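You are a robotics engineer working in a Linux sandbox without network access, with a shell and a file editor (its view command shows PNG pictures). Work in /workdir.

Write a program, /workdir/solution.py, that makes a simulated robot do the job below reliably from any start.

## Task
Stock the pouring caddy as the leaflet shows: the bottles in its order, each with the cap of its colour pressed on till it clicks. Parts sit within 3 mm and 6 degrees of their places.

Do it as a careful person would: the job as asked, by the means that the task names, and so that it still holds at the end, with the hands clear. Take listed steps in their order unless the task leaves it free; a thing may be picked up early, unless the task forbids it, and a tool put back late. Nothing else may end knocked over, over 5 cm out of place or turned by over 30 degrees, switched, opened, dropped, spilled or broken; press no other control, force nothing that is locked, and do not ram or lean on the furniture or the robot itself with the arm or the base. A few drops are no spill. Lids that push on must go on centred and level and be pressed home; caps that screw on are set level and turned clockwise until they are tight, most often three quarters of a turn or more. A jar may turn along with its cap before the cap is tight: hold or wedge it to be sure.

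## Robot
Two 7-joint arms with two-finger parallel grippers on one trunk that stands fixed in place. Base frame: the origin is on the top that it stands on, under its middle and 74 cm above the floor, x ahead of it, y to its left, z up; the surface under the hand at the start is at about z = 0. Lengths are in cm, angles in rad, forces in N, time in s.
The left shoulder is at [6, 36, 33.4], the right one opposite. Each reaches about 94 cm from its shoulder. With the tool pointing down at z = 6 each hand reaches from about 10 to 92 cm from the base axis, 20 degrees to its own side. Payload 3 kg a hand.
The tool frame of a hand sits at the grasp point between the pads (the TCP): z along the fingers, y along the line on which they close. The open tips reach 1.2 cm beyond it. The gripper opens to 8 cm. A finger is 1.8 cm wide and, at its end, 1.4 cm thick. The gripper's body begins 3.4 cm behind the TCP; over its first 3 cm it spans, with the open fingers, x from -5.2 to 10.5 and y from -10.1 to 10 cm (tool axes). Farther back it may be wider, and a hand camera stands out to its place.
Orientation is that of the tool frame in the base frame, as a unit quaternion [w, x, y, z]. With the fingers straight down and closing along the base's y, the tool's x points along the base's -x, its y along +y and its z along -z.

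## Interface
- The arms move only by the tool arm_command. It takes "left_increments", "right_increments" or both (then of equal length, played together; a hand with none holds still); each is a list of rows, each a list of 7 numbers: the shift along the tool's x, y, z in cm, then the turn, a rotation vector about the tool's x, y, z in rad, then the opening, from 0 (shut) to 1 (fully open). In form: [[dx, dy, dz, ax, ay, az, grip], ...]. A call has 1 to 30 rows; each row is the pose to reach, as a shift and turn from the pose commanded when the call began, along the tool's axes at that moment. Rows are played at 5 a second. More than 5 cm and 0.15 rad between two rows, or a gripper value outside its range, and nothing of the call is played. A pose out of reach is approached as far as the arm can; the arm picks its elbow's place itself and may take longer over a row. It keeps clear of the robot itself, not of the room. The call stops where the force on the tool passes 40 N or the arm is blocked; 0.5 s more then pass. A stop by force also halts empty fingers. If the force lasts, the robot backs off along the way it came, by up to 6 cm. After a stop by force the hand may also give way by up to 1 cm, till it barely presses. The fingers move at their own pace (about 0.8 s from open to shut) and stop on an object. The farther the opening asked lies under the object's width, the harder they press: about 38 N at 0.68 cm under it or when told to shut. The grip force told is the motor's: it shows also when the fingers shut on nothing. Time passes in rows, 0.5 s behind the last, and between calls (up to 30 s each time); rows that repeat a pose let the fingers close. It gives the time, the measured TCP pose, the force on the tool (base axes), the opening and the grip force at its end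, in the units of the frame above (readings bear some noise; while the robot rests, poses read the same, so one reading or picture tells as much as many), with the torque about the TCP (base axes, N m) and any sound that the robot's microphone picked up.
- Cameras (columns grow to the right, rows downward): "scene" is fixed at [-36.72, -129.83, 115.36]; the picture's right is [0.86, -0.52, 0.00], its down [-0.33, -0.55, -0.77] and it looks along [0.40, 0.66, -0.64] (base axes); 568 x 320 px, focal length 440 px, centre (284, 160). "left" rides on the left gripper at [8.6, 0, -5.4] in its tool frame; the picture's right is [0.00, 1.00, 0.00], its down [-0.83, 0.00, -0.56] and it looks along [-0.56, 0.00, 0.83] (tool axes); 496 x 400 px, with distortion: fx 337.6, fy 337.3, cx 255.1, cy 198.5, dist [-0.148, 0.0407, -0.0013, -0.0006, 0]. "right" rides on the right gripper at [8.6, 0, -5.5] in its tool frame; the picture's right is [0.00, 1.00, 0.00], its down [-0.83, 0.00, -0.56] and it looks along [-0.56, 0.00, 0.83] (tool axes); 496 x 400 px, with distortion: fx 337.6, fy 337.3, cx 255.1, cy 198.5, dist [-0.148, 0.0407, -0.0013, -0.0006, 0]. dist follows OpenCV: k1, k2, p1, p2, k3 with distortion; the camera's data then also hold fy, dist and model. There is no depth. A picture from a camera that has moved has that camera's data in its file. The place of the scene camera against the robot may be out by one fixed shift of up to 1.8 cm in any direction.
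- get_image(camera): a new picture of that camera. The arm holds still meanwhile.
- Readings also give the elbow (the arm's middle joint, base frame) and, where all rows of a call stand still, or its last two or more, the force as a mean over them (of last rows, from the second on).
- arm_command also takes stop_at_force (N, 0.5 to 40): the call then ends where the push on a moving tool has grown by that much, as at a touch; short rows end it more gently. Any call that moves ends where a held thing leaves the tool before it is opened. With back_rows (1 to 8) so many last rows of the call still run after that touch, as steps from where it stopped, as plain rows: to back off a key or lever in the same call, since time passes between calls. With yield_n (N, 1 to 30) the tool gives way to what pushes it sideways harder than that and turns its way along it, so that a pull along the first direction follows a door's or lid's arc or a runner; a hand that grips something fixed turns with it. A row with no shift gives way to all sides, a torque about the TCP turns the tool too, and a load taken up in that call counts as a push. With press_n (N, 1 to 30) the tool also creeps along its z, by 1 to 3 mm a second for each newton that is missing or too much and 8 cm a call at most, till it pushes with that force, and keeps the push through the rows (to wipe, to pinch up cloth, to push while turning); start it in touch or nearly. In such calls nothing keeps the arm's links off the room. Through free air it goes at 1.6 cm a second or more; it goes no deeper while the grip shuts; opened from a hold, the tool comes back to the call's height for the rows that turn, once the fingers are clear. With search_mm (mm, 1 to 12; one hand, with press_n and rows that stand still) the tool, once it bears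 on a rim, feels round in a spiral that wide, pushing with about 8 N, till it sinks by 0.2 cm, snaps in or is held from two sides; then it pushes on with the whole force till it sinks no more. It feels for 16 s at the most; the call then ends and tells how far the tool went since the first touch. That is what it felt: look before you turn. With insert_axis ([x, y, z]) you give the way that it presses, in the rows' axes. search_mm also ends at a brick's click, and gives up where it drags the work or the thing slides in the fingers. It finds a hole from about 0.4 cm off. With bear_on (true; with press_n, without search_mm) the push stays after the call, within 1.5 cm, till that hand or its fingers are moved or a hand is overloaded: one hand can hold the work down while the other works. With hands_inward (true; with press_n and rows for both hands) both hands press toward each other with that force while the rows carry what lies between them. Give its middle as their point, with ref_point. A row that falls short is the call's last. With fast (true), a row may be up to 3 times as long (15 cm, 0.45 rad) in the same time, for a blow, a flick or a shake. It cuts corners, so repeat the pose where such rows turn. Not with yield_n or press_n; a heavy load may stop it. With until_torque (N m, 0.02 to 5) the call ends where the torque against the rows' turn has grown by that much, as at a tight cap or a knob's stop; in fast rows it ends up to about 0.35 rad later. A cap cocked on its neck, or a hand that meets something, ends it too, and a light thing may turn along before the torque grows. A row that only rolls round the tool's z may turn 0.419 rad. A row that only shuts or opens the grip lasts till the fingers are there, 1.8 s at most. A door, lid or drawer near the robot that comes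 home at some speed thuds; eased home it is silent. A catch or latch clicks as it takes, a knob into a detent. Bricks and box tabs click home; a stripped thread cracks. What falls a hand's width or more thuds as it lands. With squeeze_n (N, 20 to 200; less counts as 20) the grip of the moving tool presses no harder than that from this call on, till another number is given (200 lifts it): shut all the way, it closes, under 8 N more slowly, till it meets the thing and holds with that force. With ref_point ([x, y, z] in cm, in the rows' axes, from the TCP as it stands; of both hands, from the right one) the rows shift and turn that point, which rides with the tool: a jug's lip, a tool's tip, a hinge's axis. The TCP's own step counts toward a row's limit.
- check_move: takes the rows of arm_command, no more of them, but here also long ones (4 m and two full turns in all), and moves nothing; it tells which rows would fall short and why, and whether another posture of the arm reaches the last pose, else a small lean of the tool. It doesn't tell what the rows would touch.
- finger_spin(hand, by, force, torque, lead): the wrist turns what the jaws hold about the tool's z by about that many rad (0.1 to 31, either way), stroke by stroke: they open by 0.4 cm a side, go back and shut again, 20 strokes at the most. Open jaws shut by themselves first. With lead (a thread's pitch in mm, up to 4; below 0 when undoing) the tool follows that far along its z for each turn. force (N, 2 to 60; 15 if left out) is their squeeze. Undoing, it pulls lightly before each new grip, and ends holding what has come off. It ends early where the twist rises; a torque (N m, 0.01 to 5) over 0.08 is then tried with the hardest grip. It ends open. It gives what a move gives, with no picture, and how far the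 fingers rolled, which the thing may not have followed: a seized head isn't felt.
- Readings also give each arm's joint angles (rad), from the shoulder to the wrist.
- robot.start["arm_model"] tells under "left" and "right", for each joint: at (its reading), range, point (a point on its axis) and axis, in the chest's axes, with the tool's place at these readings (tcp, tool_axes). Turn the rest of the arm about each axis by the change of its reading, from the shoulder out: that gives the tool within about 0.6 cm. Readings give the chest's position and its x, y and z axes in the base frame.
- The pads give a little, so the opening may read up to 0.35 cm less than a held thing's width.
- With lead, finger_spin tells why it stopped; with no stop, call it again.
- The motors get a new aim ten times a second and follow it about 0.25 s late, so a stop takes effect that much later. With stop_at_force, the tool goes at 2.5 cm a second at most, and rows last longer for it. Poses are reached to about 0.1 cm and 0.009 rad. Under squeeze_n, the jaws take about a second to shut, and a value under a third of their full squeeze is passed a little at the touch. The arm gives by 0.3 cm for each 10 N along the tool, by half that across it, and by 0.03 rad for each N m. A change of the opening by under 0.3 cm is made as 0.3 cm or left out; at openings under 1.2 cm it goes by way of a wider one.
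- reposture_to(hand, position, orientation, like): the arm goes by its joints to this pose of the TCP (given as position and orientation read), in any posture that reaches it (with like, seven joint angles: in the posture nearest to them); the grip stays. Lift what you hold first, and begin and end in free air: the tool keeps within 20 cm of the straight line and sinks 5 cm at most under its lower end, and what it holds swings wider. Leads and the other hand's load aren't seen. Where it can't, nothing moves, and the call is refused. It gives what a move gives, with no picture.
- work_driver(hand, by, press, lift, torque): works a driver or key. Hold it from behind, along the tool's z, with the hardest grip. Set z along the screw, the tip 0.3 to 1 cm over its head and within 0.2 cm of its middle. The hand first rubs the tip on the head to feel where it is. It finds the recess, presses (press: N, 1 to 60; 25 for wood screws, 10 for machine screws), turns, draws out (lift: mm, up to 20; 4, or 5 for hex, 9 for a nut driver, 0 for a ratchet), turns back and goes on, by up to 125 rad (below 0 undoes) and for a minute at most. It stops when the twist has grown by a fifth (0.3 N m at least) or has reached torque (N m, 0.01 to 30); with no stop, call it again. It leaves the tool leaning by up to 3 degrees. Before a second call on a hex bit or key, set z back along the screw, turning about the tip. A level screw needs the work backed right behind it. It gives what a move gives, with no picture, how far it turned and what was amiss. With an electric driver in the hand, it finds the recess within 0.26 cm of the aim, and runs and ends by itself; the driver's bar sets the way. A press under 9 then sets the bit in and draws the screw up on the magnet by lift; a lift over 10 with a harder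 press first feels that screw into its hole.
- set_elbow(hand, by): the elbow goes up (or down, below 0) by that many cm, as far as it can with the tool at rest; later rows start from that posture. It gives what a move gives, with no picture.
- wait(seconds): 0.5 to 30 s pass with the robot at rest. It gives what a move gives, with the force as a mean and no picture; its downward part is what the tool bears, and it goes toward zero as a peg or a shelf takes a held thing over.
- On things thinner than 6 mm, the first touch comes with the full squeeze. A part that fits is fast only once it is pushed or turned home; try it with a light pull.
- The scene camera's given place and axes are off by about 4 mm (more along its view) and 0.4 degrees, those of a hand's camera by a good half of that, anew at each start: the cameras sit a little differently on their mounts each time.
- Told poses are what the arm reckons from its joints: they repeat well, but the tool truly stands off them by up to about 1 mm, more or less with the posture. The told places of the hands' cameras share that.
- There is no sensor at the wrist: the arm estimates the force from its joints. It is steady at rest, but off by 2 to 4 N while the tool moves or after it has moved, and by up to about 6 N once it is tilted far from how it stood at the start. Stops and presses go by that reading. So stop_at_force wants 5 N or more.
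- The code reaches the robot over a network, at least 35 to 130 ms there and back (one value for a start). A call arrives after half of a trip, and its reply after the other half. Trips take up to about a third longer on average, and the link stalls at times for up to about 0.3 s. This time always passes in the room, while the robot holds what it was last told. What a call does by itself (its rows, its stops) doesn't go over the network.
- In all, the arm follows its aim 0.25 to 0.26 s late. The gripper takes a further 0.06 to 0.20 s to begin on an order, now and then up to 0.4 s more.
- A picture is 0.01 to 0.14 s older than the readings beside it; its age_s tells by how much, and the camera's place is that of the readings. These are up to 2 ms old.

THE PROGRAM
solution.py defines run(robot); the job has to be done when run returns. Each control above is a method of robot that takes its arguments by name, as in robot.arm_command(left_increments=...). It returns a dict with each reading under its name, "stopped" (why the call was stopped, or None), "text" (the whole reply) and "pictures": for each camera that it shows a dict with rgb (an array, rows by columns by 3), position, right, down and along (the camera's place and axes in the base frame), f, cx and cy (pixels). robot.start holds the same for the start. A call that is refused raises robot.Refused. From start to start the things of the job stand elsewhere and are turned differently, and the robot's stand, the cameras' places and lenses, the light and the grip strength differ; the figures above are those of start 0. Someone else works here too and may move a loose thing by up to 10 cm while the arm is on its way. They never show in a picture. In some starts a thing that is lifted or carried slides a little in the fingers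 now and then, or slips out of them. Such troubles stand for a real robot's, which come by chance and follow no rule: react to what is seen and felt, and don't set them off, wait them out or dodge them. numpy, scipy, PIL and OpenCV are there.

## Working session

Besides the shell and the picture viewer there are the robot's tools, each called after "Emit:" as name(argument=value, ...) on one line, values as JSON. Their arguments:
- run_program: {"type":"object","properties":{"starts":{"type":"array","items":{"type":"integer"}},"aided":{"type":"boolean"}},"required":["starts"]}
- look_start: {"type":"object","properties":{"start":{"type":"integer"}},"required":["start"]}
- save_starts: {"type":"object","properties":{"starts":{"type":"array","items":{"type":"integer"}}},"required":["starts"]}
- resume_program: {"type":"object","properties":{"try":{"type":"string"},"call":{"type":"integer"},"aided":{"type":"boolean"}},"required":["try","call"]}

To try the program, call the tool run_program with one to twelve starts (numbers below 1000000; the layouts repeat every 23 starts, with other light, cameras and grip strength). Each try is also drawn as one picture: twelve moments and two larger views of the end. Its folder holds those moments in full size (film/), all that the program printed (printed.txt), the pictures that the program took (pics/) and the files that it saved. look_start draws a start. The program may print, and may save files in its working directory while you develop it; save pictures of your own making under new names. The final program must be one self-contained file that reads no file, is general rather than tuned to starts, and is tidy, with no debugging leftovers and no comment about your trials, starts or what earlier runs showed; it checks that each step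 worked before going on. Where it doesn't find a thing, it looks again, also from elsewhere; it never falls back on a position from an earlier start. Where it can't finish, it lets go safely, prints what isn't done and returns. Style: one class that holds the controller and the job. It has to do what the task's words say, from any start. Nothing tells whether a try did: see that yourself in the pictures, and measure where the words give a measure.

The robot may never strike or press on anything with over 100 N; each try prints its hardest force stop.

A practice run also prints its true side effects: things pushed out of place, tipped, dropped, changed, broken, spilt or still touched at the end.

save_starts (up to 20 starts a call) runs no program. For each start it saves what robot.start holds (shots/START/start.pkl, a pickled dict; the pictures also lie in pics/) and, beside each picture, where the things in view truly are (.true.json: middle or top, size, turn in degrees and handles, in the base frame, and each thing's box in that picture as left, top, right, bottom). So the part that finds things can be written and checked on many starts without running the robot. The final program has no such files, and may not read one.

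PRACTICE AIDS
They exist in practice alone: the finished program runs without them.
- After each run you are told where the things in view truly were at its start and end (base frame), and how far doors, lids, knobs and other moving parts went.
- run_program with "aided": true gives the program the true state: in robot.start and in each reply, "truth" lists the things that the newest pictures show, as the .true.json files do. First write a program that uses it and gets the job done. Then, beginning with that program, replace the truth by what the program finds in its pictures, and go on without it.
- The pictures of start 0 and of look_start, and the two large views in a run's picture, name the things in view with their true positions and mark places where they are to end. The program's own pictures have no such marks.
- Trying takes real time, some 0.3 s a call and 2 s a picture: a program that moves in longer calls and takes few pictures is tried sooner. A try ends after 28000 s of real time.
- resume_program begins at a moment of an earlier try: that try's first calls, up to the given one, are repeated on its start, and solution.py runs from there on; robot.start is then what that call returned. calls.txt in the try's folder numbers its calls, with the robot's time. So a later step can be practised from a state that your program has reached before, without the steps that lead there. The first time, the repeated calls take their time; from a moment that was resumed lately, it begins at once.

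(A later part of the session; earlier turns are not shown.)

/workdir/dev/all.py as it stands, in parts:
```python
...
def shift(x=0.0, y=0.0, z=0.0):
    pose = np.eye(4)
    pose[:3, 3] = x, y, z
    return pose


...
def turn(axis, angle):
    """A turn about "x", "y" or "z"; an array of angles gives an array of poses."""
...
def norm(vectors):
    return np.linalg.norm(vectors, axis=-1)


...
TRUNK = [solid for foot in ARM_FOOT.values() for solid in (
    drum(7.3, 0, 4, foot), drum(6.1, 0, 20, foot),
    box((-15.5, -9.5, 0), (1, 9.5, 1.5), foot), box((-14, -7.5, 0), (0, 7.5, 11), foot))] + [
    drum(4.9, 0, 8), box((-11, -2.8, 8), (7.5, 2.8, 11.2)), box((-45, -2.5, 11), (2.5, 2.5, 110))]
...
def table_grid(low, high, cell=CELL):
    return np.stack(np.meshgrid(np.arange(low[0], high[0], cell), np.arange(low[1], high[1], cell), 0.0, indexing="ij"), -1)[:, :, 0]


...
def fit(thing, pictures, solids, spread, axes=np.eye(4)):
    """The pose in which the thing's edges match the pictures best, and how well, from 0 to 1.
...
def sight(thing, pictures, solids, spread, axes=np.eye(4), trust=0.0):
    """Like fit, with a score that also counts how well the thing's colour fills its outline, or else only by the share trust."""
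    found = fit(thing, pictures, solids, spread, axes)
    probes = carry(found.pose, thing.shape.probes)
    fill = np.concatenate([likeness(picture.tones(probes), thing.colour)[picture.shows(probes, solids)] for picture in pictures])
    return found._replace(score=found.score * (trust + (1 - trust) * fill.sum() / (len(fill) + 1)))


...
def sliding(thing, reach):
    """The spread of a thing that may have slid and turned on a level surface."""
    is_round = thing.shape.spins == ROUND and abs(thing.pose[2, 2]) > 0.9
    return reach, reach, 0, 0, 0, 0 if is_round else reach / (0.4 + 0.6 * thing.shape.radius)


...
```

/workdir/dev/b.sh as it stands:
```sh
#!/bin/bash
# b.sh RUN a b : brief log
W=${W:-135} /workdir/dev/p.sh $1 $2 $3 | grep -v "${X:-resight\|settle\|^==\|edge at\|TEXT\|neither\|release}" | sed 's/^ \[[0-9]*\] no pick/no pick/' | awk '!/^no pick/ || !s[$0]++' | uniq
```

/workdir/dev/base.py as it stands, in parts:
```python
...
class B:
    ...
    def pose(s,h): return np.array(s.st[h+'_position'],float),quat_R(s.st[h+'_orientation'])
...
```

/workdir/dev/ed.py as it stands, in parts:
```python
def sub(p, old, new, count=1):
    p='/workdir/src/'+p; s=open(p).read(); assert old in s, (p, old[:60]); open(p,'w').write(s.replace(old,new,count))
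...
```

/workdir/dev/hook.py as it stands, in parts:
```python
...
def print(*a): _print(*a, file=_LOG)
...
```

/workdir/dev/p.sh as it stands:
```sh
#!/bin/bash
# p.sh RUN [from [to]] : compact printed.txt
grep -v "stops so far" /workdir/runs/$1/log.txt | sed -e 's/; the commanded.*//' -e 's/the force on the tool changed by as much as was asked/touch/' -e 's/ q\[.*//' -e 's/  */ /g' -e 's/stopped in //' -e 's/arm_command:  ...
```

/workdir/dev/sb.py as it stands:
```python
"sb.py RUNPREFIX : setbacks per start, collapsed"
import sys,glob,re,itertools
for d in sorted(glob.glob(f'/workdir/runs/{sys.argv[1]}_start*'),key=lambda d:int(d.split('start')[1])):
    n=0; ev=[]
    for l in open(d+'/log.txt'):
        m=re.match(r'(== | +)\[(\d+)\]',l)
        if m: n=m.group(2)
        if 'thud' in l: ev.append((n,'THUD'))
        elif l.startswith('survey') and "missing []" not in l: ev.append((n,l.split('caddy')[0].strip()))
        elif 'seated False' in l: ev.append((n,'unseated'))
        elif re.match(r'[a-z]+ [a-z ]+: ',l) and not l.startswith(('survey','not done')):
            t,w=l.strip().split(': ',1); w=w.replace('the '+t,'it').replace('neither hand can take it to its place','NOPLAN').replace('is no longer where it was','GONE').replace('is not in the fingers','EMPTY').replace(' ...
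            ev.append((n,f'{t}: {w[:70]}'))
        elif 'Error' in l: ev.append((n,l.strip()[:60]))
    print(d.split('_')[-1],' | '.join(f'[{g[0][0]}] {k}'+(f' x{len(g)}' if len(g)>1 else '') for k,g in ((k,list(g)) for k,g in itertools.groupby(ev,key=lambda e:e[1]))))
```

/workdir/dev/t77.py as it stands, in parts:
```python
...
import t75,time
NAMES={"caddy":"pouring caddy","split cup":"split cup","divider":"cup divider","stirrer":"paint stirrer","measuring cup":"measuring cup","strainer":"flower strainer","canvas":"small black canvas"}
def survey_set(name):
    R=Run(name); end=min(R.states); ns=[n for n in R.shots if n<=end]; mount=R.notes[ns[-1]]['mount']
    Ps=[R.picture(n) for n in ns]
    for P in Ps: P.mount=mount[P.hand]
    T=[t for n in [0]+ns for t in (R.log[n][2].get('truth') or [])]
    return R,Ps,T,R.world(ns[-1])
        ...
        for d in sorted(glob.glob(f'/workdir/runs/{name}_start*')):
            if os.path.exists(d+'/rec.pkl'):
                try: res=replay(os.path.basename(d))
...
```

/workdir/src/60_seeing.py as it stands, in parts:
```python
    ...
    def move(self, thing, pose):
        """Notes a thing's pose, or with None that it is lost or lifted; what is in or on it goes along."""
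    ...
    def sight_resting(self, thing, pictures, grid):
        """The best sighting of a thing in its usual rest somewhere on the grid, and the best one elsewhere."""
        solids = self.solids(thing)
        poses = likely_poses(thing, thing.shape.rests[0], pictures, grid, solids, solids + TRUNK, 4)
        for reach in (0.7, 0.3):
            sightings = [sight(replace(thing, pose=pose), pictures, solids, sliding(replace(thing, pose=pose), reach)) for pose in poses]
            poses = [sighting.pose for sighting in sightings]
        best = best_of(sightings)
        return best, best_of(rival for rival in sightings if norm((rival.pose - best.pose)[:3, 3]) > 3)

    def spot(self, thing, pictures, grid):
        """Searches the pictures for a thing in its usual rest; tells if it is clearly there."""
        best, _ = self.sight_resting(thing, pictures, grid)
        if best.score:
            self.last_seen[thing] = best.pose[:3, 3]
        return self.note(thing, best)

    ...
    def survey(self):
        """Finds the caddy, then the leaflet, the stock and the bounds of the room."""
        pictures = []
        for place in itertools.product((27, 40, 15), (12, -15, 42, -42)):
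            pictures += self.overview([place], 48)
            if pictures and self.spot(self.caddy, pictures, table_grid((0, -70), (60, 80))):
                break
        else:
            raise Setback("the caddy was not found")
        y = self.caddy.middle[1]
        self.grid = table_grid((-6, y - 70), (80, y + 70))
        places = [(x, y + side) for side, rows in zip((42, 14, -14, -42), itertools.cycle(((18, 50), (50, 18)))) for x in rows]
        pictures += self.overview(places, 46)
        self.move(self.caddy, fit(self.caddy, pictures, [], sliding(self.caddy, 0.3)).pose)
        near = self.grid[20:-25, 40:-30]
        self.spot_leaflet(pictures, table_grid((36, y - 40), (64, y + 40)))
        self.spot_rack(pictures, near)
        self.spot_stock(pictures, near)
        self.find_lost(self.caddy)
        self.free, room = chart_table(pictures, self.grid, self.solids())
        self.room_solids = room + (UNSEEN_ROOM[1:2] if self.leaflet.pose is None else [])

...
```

View /workdir/runs/024_start49/film.png

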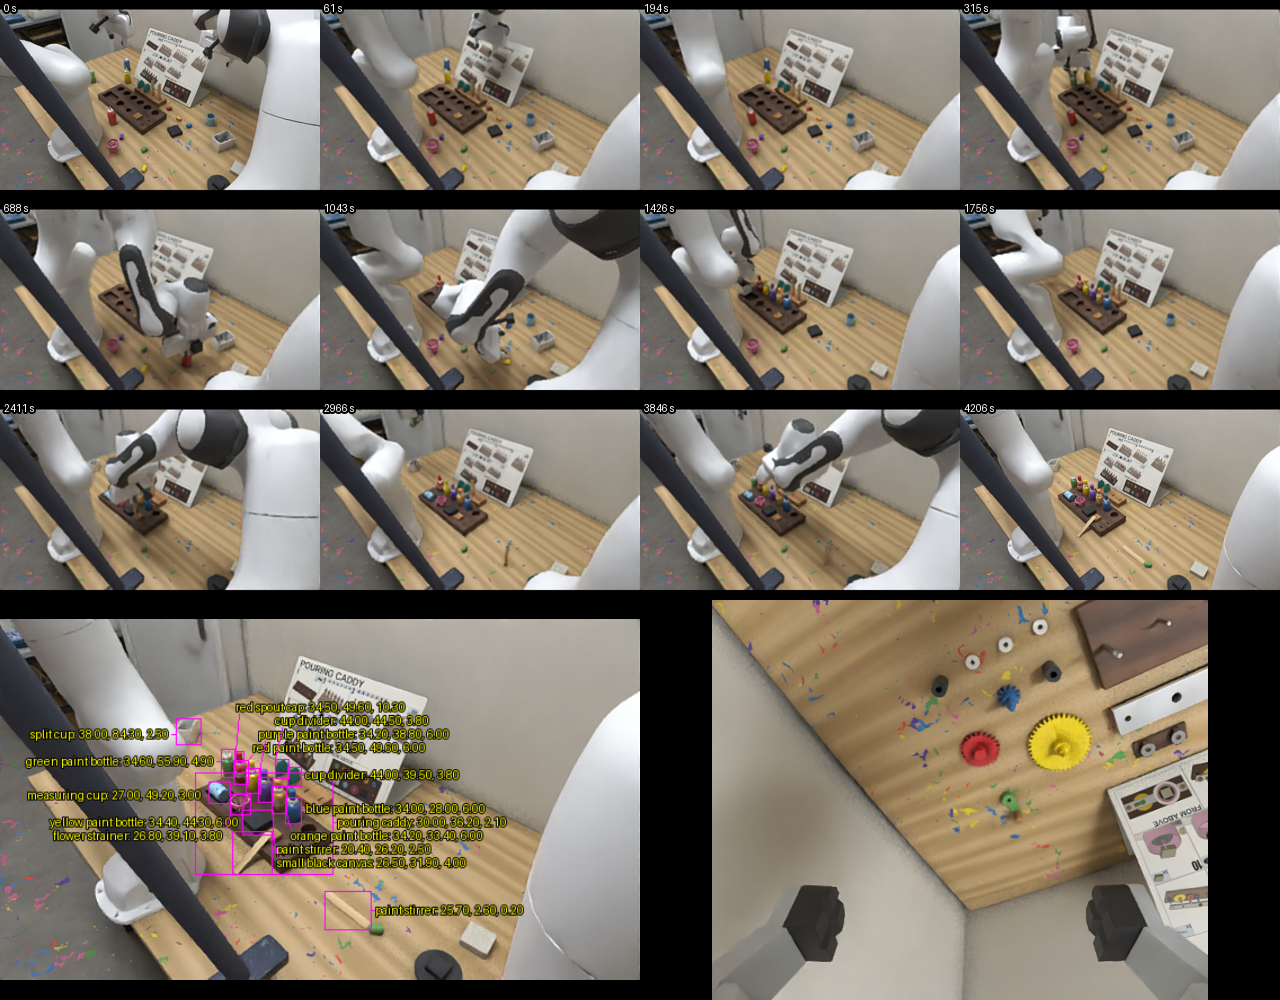

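```bash
cd /workdir/dev; export OMP_NUM_THREADS=1 OPENBLAS_NUM_THREADS=1; sed -n 160,235p ../src/30_kit.py | cut -c1-190; cat > t90.py <<'EOF'
from t77 import *
for name in sys.argv[1:]:
  for d in sorted(glob.glob(f'/workdir/runs/{name}*')):
    if not os.path.exists(d+'/rec.pkl'): continue
    R,Ps,T,c=survey_set(os.path.basename(d))
    for t in c.things: t.pose=t.base=None
    tr=[t for t in T if t['name']=='pouring caddy'][0]; out=[]
    for k in (1,2,len(Ps)):
        b,r=c.sight_resting(c.caddy,Ps[:k],table_grid((0,-70),(60,80)))
        out.append(f"{k}: {b.score:.2f}/{r.score:.2f} e{norm(b.pose[:2,3]-tr['centre'][:2]) if b.pose is not None else -1:.1f}")
    sh=[sight(replace(c.caddy,pose=b.pose@m),Ps,[],sliding(replace(c.caddy,pose=b.pose),0.3)).score for m in (shift(5.4),shift(-5.4),turn('z',np.pi))]
    print(os.path.basename(d),len(Ps),' | '.join(out),np.array(sh))
EOF
python3 t90.py 024_start49 024_start2 024_start5
```

```text
        return np.array([(*self.middle + spot, 1.15 * radius + 0.1) for spot in itertools.product(*spots)])


ORDER = ("green", "red", "yellow", "purple", "orange", "blue")
DECK, FLOOR, RACK_TOP = 3.2, 1.1, 2.5
SURFACES = np.array([0, RACK_TOP, DECK])
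WELLS = [(u, 4.2) for u in (-13.5, -8.1, -2.7, 2.7, 8.1, 13.5)]
POCKET, CUP_HOLE, STRAINER_HOLE, POST = (-11.8, -3.4), (-3.6, -3.4), (3.2, -3.4), (10.0, -3.4)
SLOTS = [(15.5, -1.6), (15.5, -5.2)]
RIBS = (-1.3, 1.3)
RACK_SLOTS = [shift(u, 0, 0.5) @ turn("z", np.pi / 2) for u in (-7.5, -2.5, 2.5, 7.5)]

CADDY = Shape(
    "caddy",
    [Part(block(35.6, 15, 0, DECK), light=-1), Part(block(35.6, 15, DECK), None), Part(block(3.18, 3.18, 4.2, at=POST), None, 1),
     Part(block(7.94, 5.14, DECK, at=POCKET), None), *(Part(block(1.87, 0.42, DECK, at=at), None, -1) for at in SLOTS),
     *(Part(lathe((r, DECK), at=at), None) for at, r in [(CUP_HOLE, 1.96), (STRAINER_HOLE, 1.25)] + [(at, 1.85) for at in WELLS])],
    [box((-17.8, -7.5, 0), (17.8, 7.5, DECK)), box((-1.6, -1.6, DECK), (1.6, 1.6, 4.2), shift(*POST))], spins=1, sure=0.3)
LEAFLET = Shape("leaflet", [Part(block(15, 42, 0, at=(7.5, 0)))], [box((0, -21.5, 0), (13, 21.5, 30.5), turn("y", np.pi / 6))])
RACK = Shape("rack", [Part(block(19, 6, RACK_TOP), None), Part(block(19, 6, 0, RACK_TOP), None, -1)],
             [box((-9.5, -3, 0), (9.5, 3, RACK_TOP))], spins=1)
BOTTLE = Shape(
    "bottle",
    [Part(lathe((1.7, 0), (1.8, 0.15), (1.8, 6.0), (1.65, 6.5), (1.2, 7.0))),
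     Part(lathe((1.13, 7.0), (1.13, 8.0)), "white"), Part(lathe((0.48, 8.0), (0.2, 9.8)), "white")],
    [drum(1.8, 0, 6.4), drum(1.4, 6.4, 7), drum(1.13, 7, 8), drum(0.4, 8, 9.8)], ROUND,
    grips(2.26, (0, 0, 8.25), (20, 0.2, 8.45), (35, 0.4, 8.5)) + grips(3.6, (45, 0.3, 5.5), cost=1), [UPRIGHT, ON_SIDE], sure=0.11,
    spares=grips(2.26, (50, 0.4, 8.4), (63, 0.4, 8.3), cost=2) + all_round(3.6, (0.3, 1.5), (0.3, 3.5), (0.3, 5.5)), squeeze=20, lever=3.0)
CAP = Shape(
    "cap", [Part(lathe((0.85, 0), (0.85, 2.15), (0.65, 2.4))), Part(lathe((0.85, 0), (0.85, 2.15)), None)], [drum(0.85, 0, 2.4)], ROUND,
    grips(1.7, (0, 0, 1.9), (45, 0.75, 1.55), (90, 0.5, 1.2), (135, 0.2, 0.9), (180, 0, 0.5)),
    [ON_SIDE, UPRIGHT, ON_HEAD], entry=1.8, drop=0, sure=0.29, mouth=Mouth(2, lathe((0.65, 0)), lathe((0.2, 0))))
SPLIT_CUP = Shape(
    "split cup", [Part(block(5, 7.8, 0, 5), None), Part(block(5, 7.8, 5), None, 1)],
    [box((-2.5, -3.9, 0), (2.5, 3.9, 0.3))] + [box(low, high, turn("z", side)) for side in (0, np.pi) for low, high in (
        ((2.2, -3.9, 0), (2.5, 3.9, 5)), ((-2.5, 3.6, 0), (2.5, 3.9, 5)))],
    grips=grips(0.3, (0, 0, 4.7), *((side * tilt, side * x, 4.9) for tilt, x in ((20, 0.4), (40, 0.8)) for side in (-1, 1)), frame=shift(y=3.75)),
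    lies=[UPRIGHT, ON_SIDE, ON_FACE, ON_HEAD], sure=0.3, corner=(2.5, 3.9), mouth=Mouth(4, border(4.7, 7.5, 5), border(3.4, 6.2, 5)),
    spares=all_round(5, (0, 0.5), (0, 4.5), (2.9, 0.6), (2.9, 4.4), frame=ACROSS))
DIVIDER = Shape(
    "divider", [Part(blade((2.15, 0), (2.15, 4.9), (1.1, 6.6)))], [box((-2.15, -0.15, 0), (2.15, 0.15, 5.7)), box((-1.4, -0.15, 5.7), (1.4, 0.15, 6.6))],
    grips=grips(0.3, (0, 0, 6.3)) + grips(0.3, (12, 2.2, 5.4), (18, 2.1, 5.6), (25, 2.0, 5.8), (35, 1.7, 6.1), cost=0.5),
    lies=[ON_FACE], entry=4.7, drop=3.5, corner=(2.15, 0), spares=edge_grips(4.3, 4.3))
STIRRER = Shape(
    "stirrer", [Part(block(1.8, 0.3, 0, 11.5), None)], [box((-0.9, -0.15, 0), (0.9, 0.15, 11.5))],
    grips=grips(0.3, *((tilt, 0, 10.6) for tilt in (0, 20, 40, 60))) + grips(1.8, (0, 0, 10.6), (20, 0, 10.6), (40, 0, 10.6), cost=2, frame=ACROSS),
    lies=[ON_FACE], sure=0.3, corner=(0.9, 0), cant=0.6, spares=edge_grips(1.8, 10.5, 6.5, 1.0))
CANVAS = Shape(
    "canvas", [Part(block(5, 5, 0, 1.8), light=-1)], [box((-2.5, -2.5, 0), (2.5, 2.5, 1.8))], 4,
    grips(5, (0, 0, 1.45), (0, 1.2, 1.7), (20, 0, 1.7), (20, 1.2, 1.7), (35, 0.8, 1.7), (50, 0.8, 1.7)), [UPRIGHT, ON_SIDE, ON_HEAD],
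    entry=1.0, drop=0, sure=0.25, corner=(-1.65, -1.65), cant=0.45, mouth=Mouth(2, border(4.1, 4.1, 0), border(1.6, 1.6, 0)),
    spares=all_round(5, (0, 0.3), (2.1, 0.3), (2.1, 1.5)), squeeze=30)
STRAINER = Shape(
    "strainer", [Part(lathe((2.4, 4.4), (2.4, 5.3))), Part(lathe((1.1, 0), (1.2, 0.2), (1.2, 2.4)))],
    [drum(1.2, 0, 2.6), drum(1.8, 2.6, 4.0), drum(2.4, 4.0, 5.3)], ROUND, grips(4.8, (0, 0, 5.1), (20, 0, 5.2), (35, 0, 5.2), (50, 0, 5.2)),
    [UPRIGHT, turn("y", -1.29), ON_HEAD], spares=all_round(4.8, (0.2, 4.85)) + all_round(2.4, (0.2, 0.6)), squeeze=20)
MEASURING_CUP = Shape(
    "measuring cup", [Part(lathe((1.9, 0), (1.9, 4.8)))], [drum(1.9, 0, 4.8)], ROUND,
    grips(3.8, (0, 0, 4.4), (20, 0, 4.4), (35, 0, 4.4), (50, 0, 4.4)), [UPRIGHT, ON_SIDE, ON_HEAD],
    sure=0.2, corner=(1.9, 0), mouth=Mouth(2, lathe((1.76, 4.8)), lathe((1.2, 4.8)), 0.03),
    spares=all_round(3.8, (0.3, 0.4), (0.3, 2.4), (0.3, 4.4)), squeeze=20)
PLATES = (DIVIDER, STIRRER)
PAD_PROFILE = [(0.947, -0.589)] + [(0.377 + 0.57 * np.cos(a), 0.566 + 0.57 * np.sin(a)) for a in np.linspace(0, np.pi / 2, 5)]
PADS = Shape("open pads", [Part(np.array([(i * x, side * y, z) for x, z in PAD_PROFILE for i in (-1, 1) for y in (4.04, 4.91)]), None, -1)
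                           for side in (-1, 1)], [])


@dataclass(eq=False)
class Thing:
    shape: Shape
    colour: str
    pose: np.ndarray = None   # None while it is lost or in a hand.
    host: "Thing" = None      # What it belongs in or on,
    seat: np.ndarray = None   # and where, in that thing's frame.
    base: "Thing" = None      # What it is in or on now.

024_start49 9 1: 0.49/0.28 e5.4 | 2: 0.40/0.28 e5.4 | 9: 0.53/0.17 e0.1 [0.27 0.34 0.27]
024_start24 9 1: 0.42/0.21 e0.1 | 2: 0.38/0.18 e0.1 | 9: 0.43/0.16 e0.1 [0.24 0.28 0.23]
024_start28 9 1: 0.67/0.24 e0.2 | 2: 0.45/0.00 e0.2 | 9: 0.46/0.00 e0.1 [0.22 0.29 0.26]
024_start53 9 1: 0.74/0.00 e0.2 | 2: 0.57/0.29 e0.1 | 9: 0.52/0.20 e0.1 [0.26 0.32 0.28]
024_start54 9 1: 0.69/0.00 e0.4 | 2: 0.60/0.00 e0.4 | 9: 0.40/0.00 e0.3 [0.22 0.23 0.24]
024_start55 11 1: 0.21/0.20 e7.6 | 2: 0.21/0.20 e7.6 | 11: 0.49/0.04 e0.1 [0.27 0.33 0.28]
024_start56 9 1: 0.72/0.00 e0.2 | 2: 0.57/0.28 e0.2 | 9: 0.47/0.00 e0.2 [0.22 0.28 0.26]
```

```bash
cd /workdir/dev; export OMP_NUM_THREADS=1 OPENBLAS_NUM_THREADS=1; cat > /tmp/e.py <<'EOF'
from ed import *
sub('60_seeing.py', '''solids + TRUNK, 4)
''', '''solids + TRUNK, 4)
        if thing is self.caddy:  # Seen in part, it also matches the picture one well further on.
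            poses = [pose @ shift(x) for pose in poses[:4] for x in (0, -PITCH, PITCH)]
''')
sub('60_seeing.py', '''        self.move(self.caddy, fit(self.caddy, pictures, [], sliding(self.caddy, 0.3)).pose)
''', '''        self.spot(self.caddy, pictures, self.grid)
''')
sub('30_kit.py', '''WELLS = [(u, 4.2) for u in (-13.5, -8.1, -2.7, 2.7, 8.1, 13.5)]
''', '''PITCH = 5.4
WELLS = [(PITCH * (index - 2.5), 4.2) for index in range(6)]
''')
EOF
PYTHONPATH=. python3 /tmp/e.py; time python3 t90.py 024_start49 024_start55 024_start24;  W=170 X="resight\|settle\|TEXT\|neither\|release\|edge at\|^==" ./b.sh 024_start54 180 420 | cut -c1-170 | head -70
```

```text
024_start49 9 1: 0.68/0.31 e0.0 | 2: 0.63/0.28 e0.0 | 9: 0.53/0.34 e0.1 [0.27 0.34 0.27]
024_start55 11 1: 0.36/0.24 e3.5 | 2: 0.36/0.24 e3.5 | 11: 0.49/0.33 e0.1 [0.27 0.33 0.28]
024_start24 9 1: 0.42/0.31 e0.1 | 2: 0.38/0.32 e0.1 | 9: 0.43/0.28 e0.1 [0.24 0.28 0.23]
 [182] seated yellow bottle True [0.23 0.22 0.13] [-0.01 -0.11 0. -0.62 -0.31 -0. ] yellow bottle err [-0.07 -0.11 0. ] tilt 0
 [182] pick purple bottle [40.64 21.04 4.9 ] right lean 0 w2.26 cost 0.6
 [191] put seat [24.84 4.21 1.1 ] cost 0.8
 [192] STOP reposture_to: stopped (right hand): the held thing left the tool
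 [192] HEARD thud
purple bottle: stopped (right hand): the held thing left the tool
 [203] locate purple bottle [0.08 0.58] [28.55 5.63 5. ] lean 90 level True base None purple bottle err [-0.15 -0.07 0.2 ] tilt 91 cpu 12
no pick for purple bottle [28.55 5.63 5. ]
 [203] pick sky measuring cup [39.82 -0.28 2.4 ] left lean 0 w3.8 cost 1.7
 [218] put stopover [42. 54.15 0. ] cost 2.5
 [221] aim [0.17 0.24 0.24] gap 3.74 dgrip [-0.05 -0. 0.11] [0.05 -1.23 0. ] dhost None sky measuring cup err [0.01 0.09 -0.01] tilt 0 
 [224] aim [0.21 0.23 0.24] gap 3.74 dgrip [-0. -0. 0.] [0.01 -0.08 -0. ] dhost None sky measuring cup err [0.08 0.16 -0.03] tilt 2 
 [226] STOP row 5 (left hand): touch
 [229] pick green cap [25.92 -14.88 0.85] left lean 0 w1.7 cost 5.1
 [239] put stopover [34. -8.65 0.85] cost 8.7
 [242] aim [0.63 0.64 0.64] gap 1.55 dgrip [0. -0.01 0. ] [0.05 -0.09 0. ] dhost None 
 [245] aim [0.53 0.54 0.54] gap 1.55 dgrip [0. -0. 0.] [0.01 -0.16 -0. ] dhost None 
 [247] STOP row 4 (left hand): the force on the tool passed its limit at 40 N (the readings are from after the stop)
 [250] pick green cap [34. -9.85 0.85] left lean 0 w1.7 cost 3.7
 [259] put stopover [34. -8.65 0.85] cost 9.1
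 [262] aim [0.52 0.55 0.54] gap 1.52 dgrip [-0.02 -0.01 -0.04] [0.07 0.33 -0. ] dhost None 
 [265] aim [0.5 0.5 0.5] gap 1.52 dgrip [-0.01 -0. -0. ] [0. 0.32 -0. ] dhost None 
 [270] pick green cap [34. -9.85 0.85] left lean 0 w1.7 cost 4.3
 [279] put stopover [34. -8.65 0.85] cost 8.7
 [282] aim [0.54 0.57 0.57] gap 1.52 dgrip [-0.02 -0.01 -0.01] [0.08 0.71 -0. ] dhost None 
 [285] aim [0.51 0.52 0.52] gap 1.52 dgrip [-0. -0. 0.] [0.01 0.36 0. ] dhost None 
 [290] pick green cap [34. -9.85 0.85] left lean 0 w1.7 cost 4.1
 [299] put stopover [34. -8.65 0.85] cost 8.5
 [302] aim [0.5 0.55 0.56] gap 1.52 dgrip [-0.02 -0.01 -0.01] [0.08 0.86 0. ] dhost None 
 [305] aim [0.52 0.53 0.53] gap 1.52 dgrip [-0.01 -0. 0. ] [0. 0.5 0. ] dhost None 
 [310] pick green cap [34. -9.85 0.85] left lean 0 w1.7 cost 4.2
 [319] put stopover [34. -8.65 0.85] cost 8.3
 [322] aim [0.55 0.57 0.56] gap 1.52 dgrip [-0.02 -0.02 -0.01] [0.13 0.49 -0. ] dhost None 
 [325] aim [0.53 0.53 0.53] gap 1.52 dgrip [-0. -0. 0.] [0.01 0.3 0. ] dhost None 
 [330] pick green cap [34. -9.85 0.85] left lean 0 w1.7 cost 4.0
 [339] put stopover [34. -8.65 0.85] cost 8.3
 [342] aim [0.55 0.56 0.56] gap 1.52 dgrip [-0.01 -0.01 -0.01] [0.05 0.46 0. ] dhost None 
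 [345] aim [0.51 0.52 0.52] gap 1.52 dgrip [-0. 0. 0.] [-0.01 0.24 0. ] dhost None 
 [347] STOP row 5 (left hand): touch
 [350] pick green cap [34. -9.85 0.85] left lean 0 w1.7 cost 3.8
 [359] put stopover [34. -8.65 0.85] cost 8.6
 [362] aim [0.51 0.58 0.58] gap 1.52 dgrip [-0.02 -0.01 -0.01] [0.07 0.98 -0. ] dhost None 
 [365] aim [0.51 0.52 0.52] gap 1.52 dgrip [-0.01 -0. 0. ] [0.02 0.58 0. ] dhost None 
 [370] pick green cap [34. -9.85 0.85] left lean 0 w1.7 cost 4.2
 [379] put stopover [34. -8.65 0.85] cost 8.8
 [382] aim [0.56 0.58 0.58] gap 1.52 dgrip [-0.01 -0.01 -0. ] [0.06 0.62 0. ] dhost None 
 [385] aim [0.53 0.53 0.53] gap 1.52 dgrip [-0. -0. 0.] [0.01 0.33 -0. ] dhost None 
 [390] pick green cap [34. -9.85 0.85] left lean 0 w1.7 cost 3.7
 [399] put stopover [34. -8.65 0.85] cost 8.6
 [402] aim [0.55 0.59 0.59] gap 1.52 dgrip [-0.02 -0.01 -0.02] [0.05 0.71 -0. ] dhost None 
 [405] aim [0.51 0.52 0.52] gap 1.52 dgrip [-0. 0. 0.] [-0.01 0.31 0. ] dhost None 
 [410] pick green cap [34. -9.85 0.85] left lean 0 w1.7 cost 4.2
 [419] put stopover [34. -8.65 0.85] cost 8.6
real	0m17.319s
user	0m17.031s
sys	0m0.264s
```

```bash
cd /workdir/dev; export OMP_NUM_THREADS=1 OPENBLAS_NUM_THREADS=1; cat st.py; sed -n 1,160p ../src/30_kit.py | sed -n 1,125p | cut -c1-190; python3 v.py 024_start54 197,200,203 3 0.9 draw
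```

```text
"restore(RUN, n): controller as it was at the last step start <= n"
from v import *
import time
_runs={}
def restore(run,n):
    R=_runs.get(run) or _runs.setdefault(run,Run(run)); n=max(k for k in R.states if k<=n); st=R.states[n]
    c=CaddyStocker(type('R',(),dict(start=st['reading']))); T=c.things
    for t,(pose,base) in zip(T,st['things']): t.pose,t.base=pose,None if base is None else T[base]
    c.mount,c.wood,c.opening=st['mount'],st['wood'],dict(st['opening'])
    c.done,c.last_seen={T[i] for i in st['done']},{T[i]:v for i,v in st['last_seen'].items()}
    c.room_solids=[Solid(*s) for s in st['room']]; c.grid=table_grid(st['grid'][0],st['grid'][1]+CELL/2)
    c.free=np.unpackbits(st['free'])[:c.grid[...,0].size].reshape(c.grid.shape[:2]).astype(bool)
    c.pad_views={h:[Picture({**st['data'],'rgb':np.zeros((400,496,3),np.uint8)},'left',np.eye(4),CAMERA,[])]*5 for h in HANDS}
    return c
def show(r): return r and f"{r.hand} lean {np.degrees(lean(r.pose@r.grip.pose@DOWN)):.0f} w{r.grip.width} cost {r.cost:.1f} q{r.posture}"
def topview(c,path='/workdir/pics/m.png',S=7,marks=()):
    lo=c.grid[0,0,:2]; hi=c.grid[-1,-1,:2]; g=table_grid(lo,hi,1/S*2)
    im=cv2.resize(np.uint8(c.free*60+120),g.shape[1::-1],interpolation=0)[...,None].repeat(3,2)
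    for z,col in ((0.8,(230,200,120)),(4.5,(200,120,60)),(8,(200,40,40)),(20,(60,0,90))):
        r=Solids(c.solids()+c.room_solids+TRUNK).room((g+z*UP).reshape(-1,1,3),np.zeros(1)).reshape(g.shape[:2]); im[r<0]=col
    for m in marks: cv2.circle(im,tuple(np.int32((np.array(m[:2])-lo)[::-1]*S/2)),7,(0,255,0),1)
    im=cv2.resize(im[::-1,::-1],None,fx=1.6,fy=1.6); cv2.imwrite(path,im[...,::-1]); return im
# ----------------------------------------------------------------------------------- the kit

# A convex piece of a thing's outline. Its colour gates the search for its edges ("own" is the
# thing's colour); light is +1 or -1 if it is known to be lighter or darker than what is around it.
Part = namedtuple("Part", "points colour light", defaults=("own", 0))
# A way to hold a thing: the tool's pose in the thing's frame and the width between the pads.
# In a loose grip the thing may twist, so that is good only for taking it to a handier place.
Grip = namedtuple("Grip", "pose width cost loose", defaults=(False,))
# A hollow thing has the same outline in so many poses turned about its y. Its mouth tells them apart:
# the points inside are darker than those on the rim by more than shade.
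Mouth = namedtuple("Mouth", "twins rim inside shade", defaults=(0.15,))
ROUND = 24
UPRIGHT, ON_SIDE, ON_FACE, ON_HEAD = np.eye(4), turn("y", -np.pi / 2), turn("x", np.pi / 2), turn("y", np.pi)
ACROSS = turn("z", np.pi / 2)


def lathe(*profile, at=(0, 0)):
    return np.array([(at[0] + r * np.cos(a), at[1] + r * np.sin(a), z) for r, z in profile for a in around(32)])


def block(width, depth, *heights, at=(0, 0)):
    return np.array([(at[0] + i * width / 2, at[1] + j * depth / 2, z) for i in (-1, 1) for j in (-1, 1) for z in heights])


def border(width, depth, height):
    """Points round a rectangle."""
    ring = lathe((1, 0))
    return ring / np.abs(ring).max(1, keepdims=True) * (width / 2, depth / 2, 0) + height * UP


def blade(*profile):
    """A 3 mm plate in the xz plane, from half widths and heights."""
    return np.array([(i * half, j * 0.15, z) for half, z in profile for i in (-1, 1) for j in (-1, 1)])


def grips(width, *ways, cost=0.0, frame=UPRIGHT):
    """Grips that close along y, from (tilt in degrees toward x, TCP x, TCP z), each with the camera on either side."""
    return [Grip(frame @ shift(x, 0, z) @ turn("y", np.radians(tilt)) @ DOWN @ turn("z", side), width, cost + min(abs(tilt) / 15, 3))
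            for tilt, x, z in ways for side in (0, np.pi)]


def all_round(width, *spots, frame=UPRIGHT):
    """Grips on each of the spots (x, z), tilted from above to below."""
    return grips(width, *((tilt, x, z) for tilt in range(0, 181, 15) for x, z in spots), cost=2, frame=frame)


def edge_grips(width, *heights):
    """Grips across a plate at those heights, so shallow that the fingertips' lowest corners stay clear of what it lies on."""
    ways = [(tilt, 1.2 * np.sin(a) + 0.9 * abs(np.cos(a)) - 0.09, z + 1.2 * np.cos(a) - 0.9 * np.sin(a) * np.sign(90 - tilt))
            for tilt in (10, 25, 40, 45, 52, 60, 90, 120, 135) for a in [np.radians(tilt)] for z in heights]
    return grips(width, *ways, cost=2, frame=ACROSS)


def opening_for(grip):
    return max(grip.width + 0.9, 1.3)


def is_over_table(tools, grip):
    """In which of the tool poses the hand points downward and is clear of the table."""
    spheres = hand_spheres(opening_for(grip))
    return (tools[:, 2, 2] < -0.4) & ((carry(tools, spheres[:, :3])[..., 2] - spheres[:, 3]).min(1) > 0.05)


def with_load(spheres, thing, grip):
    own = thing.shape.spheres
    return np.vstack([spheres, np.c_[carry(inverse(grip.pose), own[:, :3]), own[:, 3]]])


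@dataclass(frozen=True, eq=False)
class Shape:
    """A kind of thing, in a frame that stands on the middle of its foot as it does in the caddy."""
    name: str
    parts: list
    solids: list
    spins: int = 2       # Turns about z under which it looks the same.
    grips: list = ()
    lies: list = (UPRIGHT,)  # How it can rest on a table, the usual way first.
    entry: float = 2.1   # Height over its seat at which it starts to slide in.
    drop: float = 0.5    # Height over its seat at which it may be let go.
    sure: float = 0.15   # Score from which a sighting of it counts.
    spares: list = ()    # More grips, for when it has fallen over or is hemmed in.
    squeeze: int = 200
    lever: float = 9.0   # Gripped farther than this to the side of its middle, it pivots by its weight.
    corner: tuple = ()   # For sharp edges: x and y of the corner that goes in first, negated for a socket,
    cant: float = 0.7    # and how much lower than the far side that corner is held.
    mouth: Mouth = None

    @cached_property
    def points(self):
        return np.vstack([part.points for part in self.parts])

    @cached_property
    def middle(self):
        return (self.points.min(0) + self.points.max(0)) / 2

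    @cached_property
    def radius(self):
        return norm(self.points - self.middle).max()

    @cached_property
    def clearing(self):
        """How far a hand goes straight up from it, or with it, before it may go sideways."""
        return max(self.entry, 1.8) + 0.8

    @cached_property
    def probes(self):
        """Points spread through its first part."""
        points = self.parts[0].points
        return points[np.random.default_rng(0).integers(len(points), size=(60, 3))].mean(1)

    @cached_property
    def skin(self):
        """Its outermost points and some between them."""
        rng = np.random.default_rng(0)
        pairs, shares = self.points[rng.integers(len(self.points), size=(2, 120))], rng.uniform(size=(120, 1))
        return np.vstack([self.points[::1 + len(self.points) // 80], shares * pairs[0] + (1 - shares) * pairs[1]])

    @cached_property
    def turns(self):
        return turn("z", around(self.spins))

    @cached_property
    def spare_grips(self):
        """The spares in which the open hand is clear of the thing."""
        hands = [hand_spheres(opening_for(grip)) for grip in self.spares]
```

View /workdir/pics/m.png

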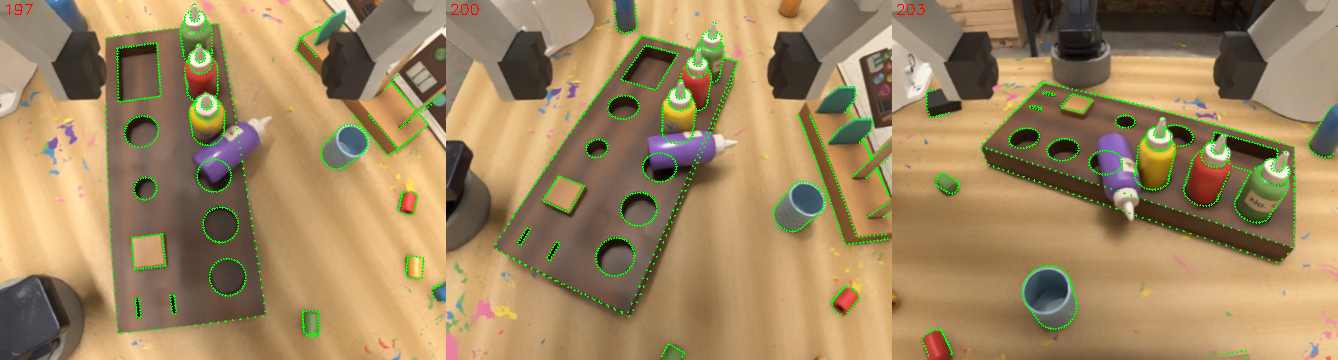

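```bash
cd /workdir/dev; python3 sb.py 024_start38 | cut -c1-1500;  W=170 X="resight\|settle\|TEXT\|neither\|release\|edge at\|^==\|aim" ./b.sh 024_start38 750 1511 | cut -c1-170 | head -90
```

```text
 [754] STOP row 5 (right hand): touch
 [757] pick white split cup [17.23 -53.41 2.5 ] right lean 40 w0.3 cost 4.0
 [766] STOP row 3 (right hand): touch
white split cup: row 3 (right hand): touch
 [768] pick white split cup [17.28 -53.54 2.5 ] right lean 40 w0.3 cost 3.6
 [775] STOP row 4 (right hand): touch
white split cup: row 4 (right hand): touch
 [777] pick white split cup [17.26 -53.55 2.5 ] right lean 40 w0.3 cost 4.0
 [784] STOP row 4 (right hand): touch
white split cup: row 4 (right hand): touch
 [786] pick white split cup [17.28 -53.37 2.5 ] right lean 40 w0.3 cost 4.5
 [793] STOP row 5 (right hand): touch
 [795] put seat [27.86 2.28 1.1 ] cost 6.4
 [817] seated white split cup True [0.68 0.67 0.41] [0.04 -0.1 0.04 -0.48 0.31 0.04] white split cup err [-0.13 0.17 0. ] tilt 0
 [817] pick teal divider [44.91 -1.15 3.8 ] right lean 25 w0.3 cost 4.1
 [828] put seat [27.76 0.77 2.4 ] cost 4.9
 [839] STOP row 4 (right hand): touch
 [841] STOP row 4 (right hand): touch
 [843] STOP row 4 (right hand): touch
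 [846] STOP row 4 (right hand): touch
 [848] STOP row 4 (right hand): touch
 [858] seated teal divider True [0.65 0.51 0.34] [0. -0.01 -0. -0.1 0. -0.31] teal divider err [-0.09 0.07 -0.1 ] tilt 0
 [858] pick teal divider [44.89 -6.18 3.8 ] right lean 18 w0.3 cost 4.4
 [868] put seat [27.83 3.37 2.4 ] cost 5.0
 [886] seated teal divider True [0.66 0.53 0.31] [0. -0.01 0. -0.08 0.02 0.04] teal divider err [-0.13 0.07 -0.1 ] tilt 0
 [886] pick black canvas [43.75 -35.29 0.9 ] left lean 0 w5 cost 2.9
 [902] put seat [27.74 -19.73 3.2 ] cost 1.6
 [920] seated black canvas True [0.44 0.4 0.4 ] [-0.02 -0.04 -0.05 -1.25 -0.18 0.15] black canvas err [-0.09 -0.02 0.1 ] tilt 0
 [920] pick pink strainer [24.39 -42.97 2.65] left lean 20 w4.8 cost 3.4
 [931] put seat [27.67 -13.02 1.1 ] cost 3.7
 [945] STOP row 4 (left hand): touch
 [946] STOP row 2 (left hand): it sank and bears again, or is held from two sides
 [952] seated pink strainer True [0.69 0.69 0.12] [0.04 0.1 0.03 0.02 -0.24 -0. ] pink strainer err [-0.13 0.05 -0.05] tilt 0
 [952] pick sky measuring cup [13.38 -22.09 2.4 ] left lean 20 w3.8 cost 7.7
 [963] put seat [27.61 -6.15 1.1 ] cost 4.0
 [979] STOP row 4 (left hand): touch
 [984] seated sky measuring cup True [0.78 0.77 0.35] [0.07 0.01 0.01 -0.11 0.25 0. ] sky measuring cup err [-0.05 0.12 0. ] tilt 0
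 [984] pick birch stirrer [45.13 -11.25 6.25] left lean 0 w0.3 cost 0.9
 [993] put seat [29.32 -25.19 1.1 ] cost 0.9
 [1011] seated birch stirrer True [0.49 0.45 0.46] [0. -0.02 -0. -0.01 -0.05 0.12] birch stirrer err [-0.01 0.11 -0.05] tilt 0
 [1011] pick birch stirrer [45.26 -16.33 6.25] left lean 0 w0.3 cost 0.9
 [1020] put seat [25.79 -25.17 1.1 ] cost 3.7
 [1039] seated birch stirrer True [0.64 0.58 0.56] [0.01 -0.03 -0. -0.18 -0.21 0.03] birch stirrer err [-0.04 0.16 -0.05] tilt 0
 [1048] seated green bottle True [0.25 0.24 0.2 ] [-0.06 0.22 0. 1.17 0.03 -0. ] 
 [1048] seated red bottle True [0.23 0.22 0.2 ] [0.02 0.06 -0.01 0.48 -0.86 0. ] 
 [1048] seated yellow bottle True [0.21 0.19 0.14] [-0.1 -0.07 -0.03 -0.42 -0.2 0. ] 
 [1048] seated purple bottle True [0.35 0.34 0.25] [-0. -0.01 -0.01 -0.17 0.09 0. ] 
 [1048] seated orange bottle True [0.24 0.16 0.11] [-0.03 -0.06 -0.02 0.24 -0.53 -0. ] 
 [1048] seated blue bottle True [0.27 0.27 0.05] [-0. -0.11 -0.02 -0.02 -0.23 0. ] 
 [1048] seated white split cup True [0.22 0.22 0.11] [0.04 0.12 -0.14 -0.17 0.17 -0.41] 
 [1048] seated teal divider True [0.44 0.19 0.03] [0.02 0.22 -0.03 1.07 0.65 0.31] 
 [1048] seated teal divider True [0.57 0.11 0.03] [-0. 0.07 -0.03 -0.83 0.9 0.3 ] 
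 [1048] seated black canvas True [0.46 0.47 0.47] [-0.07 -0.16 -0.08 -0.4 0.1 -0.58] 
 [1048] seated pink strainer True [0.48 0.47 0.34] [-0.04 -0.01 -0.01 0.41 0.06 -0. ] 
 [1048] seated sky measuring cup True [0.66 0.67 0.42] [-0.14 -0.02 0. 1.29 0.52 0. ] 
 [1048] seated birch stirrer True [0.61 0.56 0.53] [-0.17 -0.27 -0.01 -0.64 0.23 -0.32] 
 [1048] seated birch stirrer True [0.68 0.6 0.57] [-0.2 -0.21 -0.03 -0.14 0.43 -0.12] 
 [1048] pick blue cap [37.98 20.39 1.2 ] left lean 0 w1.7 cost 4.1
 [1058] put stopover [38. 20.21 2.4 ] cost 34.8
 [1066] STOP row 5 (left hand): touch
 [1069] pick blue cap [38. 20.21 1.2 ] left lean 0 w1.7 cost 3.8
 [1078] put stopover [38. 20.21 2.4 ] cost 34.8
 [1086] STOP row 5 (left hand): touch
 [1089] pick blue cap [38. 20.21 1.2 ] left lean 0 w1.7 cost 3.8
 [1098] put stopover [38. 20.21 2.4 ] cost 34.8
 [1106] STOP row 5 (left hand): touch
 [1109] pick blue cap [38. 20.21 1.2 ] left lean 0 w1.7 cost 3.8
 [1118] put stopover [38. 20.21 2.4 ] cost 34.8
 [1126] STOP row 5 (left hand): touch
 [1129] pick blue cap [38. 20.21 1.2 ] left lean 0 w1.7 cost 3.8
 [1138] put stopover [38. 20.21 2.4 ] cost 34.8
 [1146] STOP row 4 (left hand): touch
 [1149] pick blue cap [38. 20.21 1.2 ] left lean 0 w1.7 cost 3.8
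 [1158] put stopover [38. 20.21 2.4 ] cost 34.8
 [1166] STOP row 5 (left hand): touch
 [1169] pick blue cap [38. 20.21 1.2 ] left lean 0 w1.7 cost 3.8
 [1178] put stopover [38. 20.21 2.4 ] cost 34.8
 [1186] STOP row 4 (left hand): touch
 [1189] pick blue cap [38. 20.21 1.2 ] left lean 0 w1.7 cost 3.8
 [1198] put stopover [38. 20.21 2.4 ] cost 34.8
 [1206] STOP row 4 (left hand): touch
 [1209] pick blue cap [38. 20.21 1.2 ] left lean 0 w1.7 cost 3.8
 [1218] put stopover [38. 20.21 2.4 ] cost 34.8
 [1226] STOP row 4 (left hand): touch
 [1229] pick blue cap [38. 20.21 1.2 ] left lean 0 w1.7 cost 3.8
 [1238] put stopover [38. 20.21 2.4 ] cost 34.8
 [1246] STOP row 4 (left hand): touch
 [1249] pick blue cap [38. 20.21 1.2 ] left lean 0 w1.7 cost 3.8
 [1258] put stopover [38. 20.21 2.4 ] cost 34.8
 [1266] STOP row 5 (left hand): touch
```

```bash
cd /workdir/dev; W=190 X="resight\|settle\|TEXT\|neither\|release\|edge at\|^==\|aim\|touch" ./b.sh 024_start38 490 700 | cut -c1-190 | head -40; echo ....;  W=190 X="resight\|settle\|TEXT\|neither\|release\|edge at\|^==\|aim\|touch" ./b.sh 024_start38 1280 1520 | cut -c1-190 | grep -v "seated.*True" | head -50; tail -5 ../runs/024_start38/log.txt
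```

```text
 [491] locate blue cap [0. 0.57] [37.95 20.2 0.85] lean 90 level True base None cpu 7
 [494] face blue cap [0. -0.14] lean 90 -> 90 
 [494] pick blue cap [37.95 20.22 0.85] right lean 45 w1.7 cost 5.5
 [504] put seat [35.31 -23.06 9.1 ] cost 6.2
 [505] STOP reposture_to: stopped (right hand): the held thing left the tool
 [505] HEARD thud
blue cap: stopped (right hand): the held thing left the tool
 [521] locate blue cap [0. 0.63] [47.3 2.27 0.85] lean 90 level True base None cpu 9
 [524] face blue cap [-0.18 0. ] lean 90 -> 90 
 [524] pick blue cap [47.36 2.31 0.85] right lean 6 w2.8 cost 10.9
 [538] put stopover [36.8 20.21 0.85] cost 10.3
 [558] locate blue cap [0. 0.7] [37.34 19.84 0.85] lean 90 level True base None cpu 8
 [561] face blue cap [0. -0.18] lean 90 -> 90 
 [561] pick blue cap [37.4 19.88 0.85] left lean 45 w1.7 cost 5.1
 [577] STOP row 12 (left hand): the held thing left the tool
 [577] HEARD thud
blue cap: the blue cap is not in the fingers
 [594] locate blue cap [0. 0.64] [43.46 23.32 1.2 ] lean 0 level True base None cpu 7
 [597] face blue cap [0. 1.41] lean 0 -> 180 
 [597] pick blue cap [43.15 23.39 1.2 ] right lean 0 w1.7 cost 4.4
 [606] put stopover [38. 32.21 2.4 ] cost 34.5
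 [617] pick blue cap [38. 32.21 1.2 ] right lean 0 w1.7 cost 3.6
 [626] put stopover [38. 32.21 2.4 ] cost 35.3
 [637] pick blue cap [38. 32.21 1.2 ] right lean 0 w1.7 cost 4.1
 [646] put stopover [38. 32.21 2.4 ] cost 35.2
 [657] pick blue cap [38. 32.21 1.2 ] right lean 0 w1.7 cost 3.5
 [666] put stopover [38. 32.21 2.4 ] cost 34.5
 [677] pick blue cap [38. 32.21 1.2 ] right lean 0 w1.7 cost 3.5
 [686] put stopover [38. 32.21 2.4 ] cost 35.2
 [697] pick blue cap [38. 32.21 1.2 ] right lean 0 w1.7 cost 4.0
....
 [1299] seated black canvas False [0.37 0.49 0.49] [0.03 -0.31 -0.19 -1.44 -0.13 -0.03] 
 [1299] pick blue cap [38. 20.21 1.2 ] left lean 0 w1.7 cost 4.1
 [1309] put stopover [38. 20.21 2.4 ] cost 34.8
 [1320] pick blue cap [38. 20.21 1.2 ] left lean 0 w1.7 cost 3.8
 [1329] put stopover [38. 20.21 2.4 ] cost 34.8
 [1340] pick blue cap [38. 20.21 1.2 ] left lean 0 w1.7 cost 3.8
 [1349] put stopover [38. 20.21 2.4 ] cost 34.8
 [1360] pick blue cap [38. 20.21 1.2 ] left lean 0 w1.7 cost 3.8
 [1369] put stopover [38. 20.21 2.4 ] cost 34.8
 [1380] pick blue cap [38. 20.21 1.2 ] left lean 0 w1.7 cost 3.8
 [1389] put stopover [38. 20.21 2.4 ] cost 34.8
 [1400] pick blue cap [38. 20.21 1.2 ] left lean 0 w1.7 cost 3.8
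 [1409] put stopover [38. 20.21 2.4 ] cost 34.8
 [1420] pick blue cap [38. 20.21 1.2 ] left lean 0 w1.7 cost 3.8
 [1429] put stopover [38. 20.21 2.4 ] cost 34.8
 [1440] pick blue cap [38. 20.21 1.2 ] left lean 0 w1.7 cost 3.8
 [1449] STOP row 6 (left hand): the held thing left the tool
blue cap: the blue cap is not in the fingers
 [1467] locate blue cap [0. 0.69] [36.32 17.32 0.85] lean 90 level True base None cpu 8
 [1470] face blue cap [0.74 0. ] lean 90 -> 90 
 [1470] pick blue cap [36.27 17.26 0.85] left lean 45 w1.7 cost 5.0
 [1484] put seat [35.44 -23.25 9.1 ] cost 6.0
 [1494] HEARD snap
no pick for black canvas [27.59 -19.71 3.91]
 [1507] seated birch stirrer False [0.67 0.63 0.57] [0.15 -0.36 0. -0.89 -0.65 -0.63] 
  [1507] seated sky measuring cup True [0.65 0.66 0.29] [ 0.   -0.1   0.    1.22  0.22  0.  ] 
  [1507] seated birch stirrer False [0.67 0.63 0.57] [ 0.15 -0.36  0.   -0.89 -0.65 -0.63] 
  [1507] seated birch stirrer True [0.66 0.62 0.6 ] [ 0.14 -0.31 -0.   -0.23  0.09 -0.37] 
Not done: the black canvas is not in its place.
Not done: the birch stirrer is not in its place.
```

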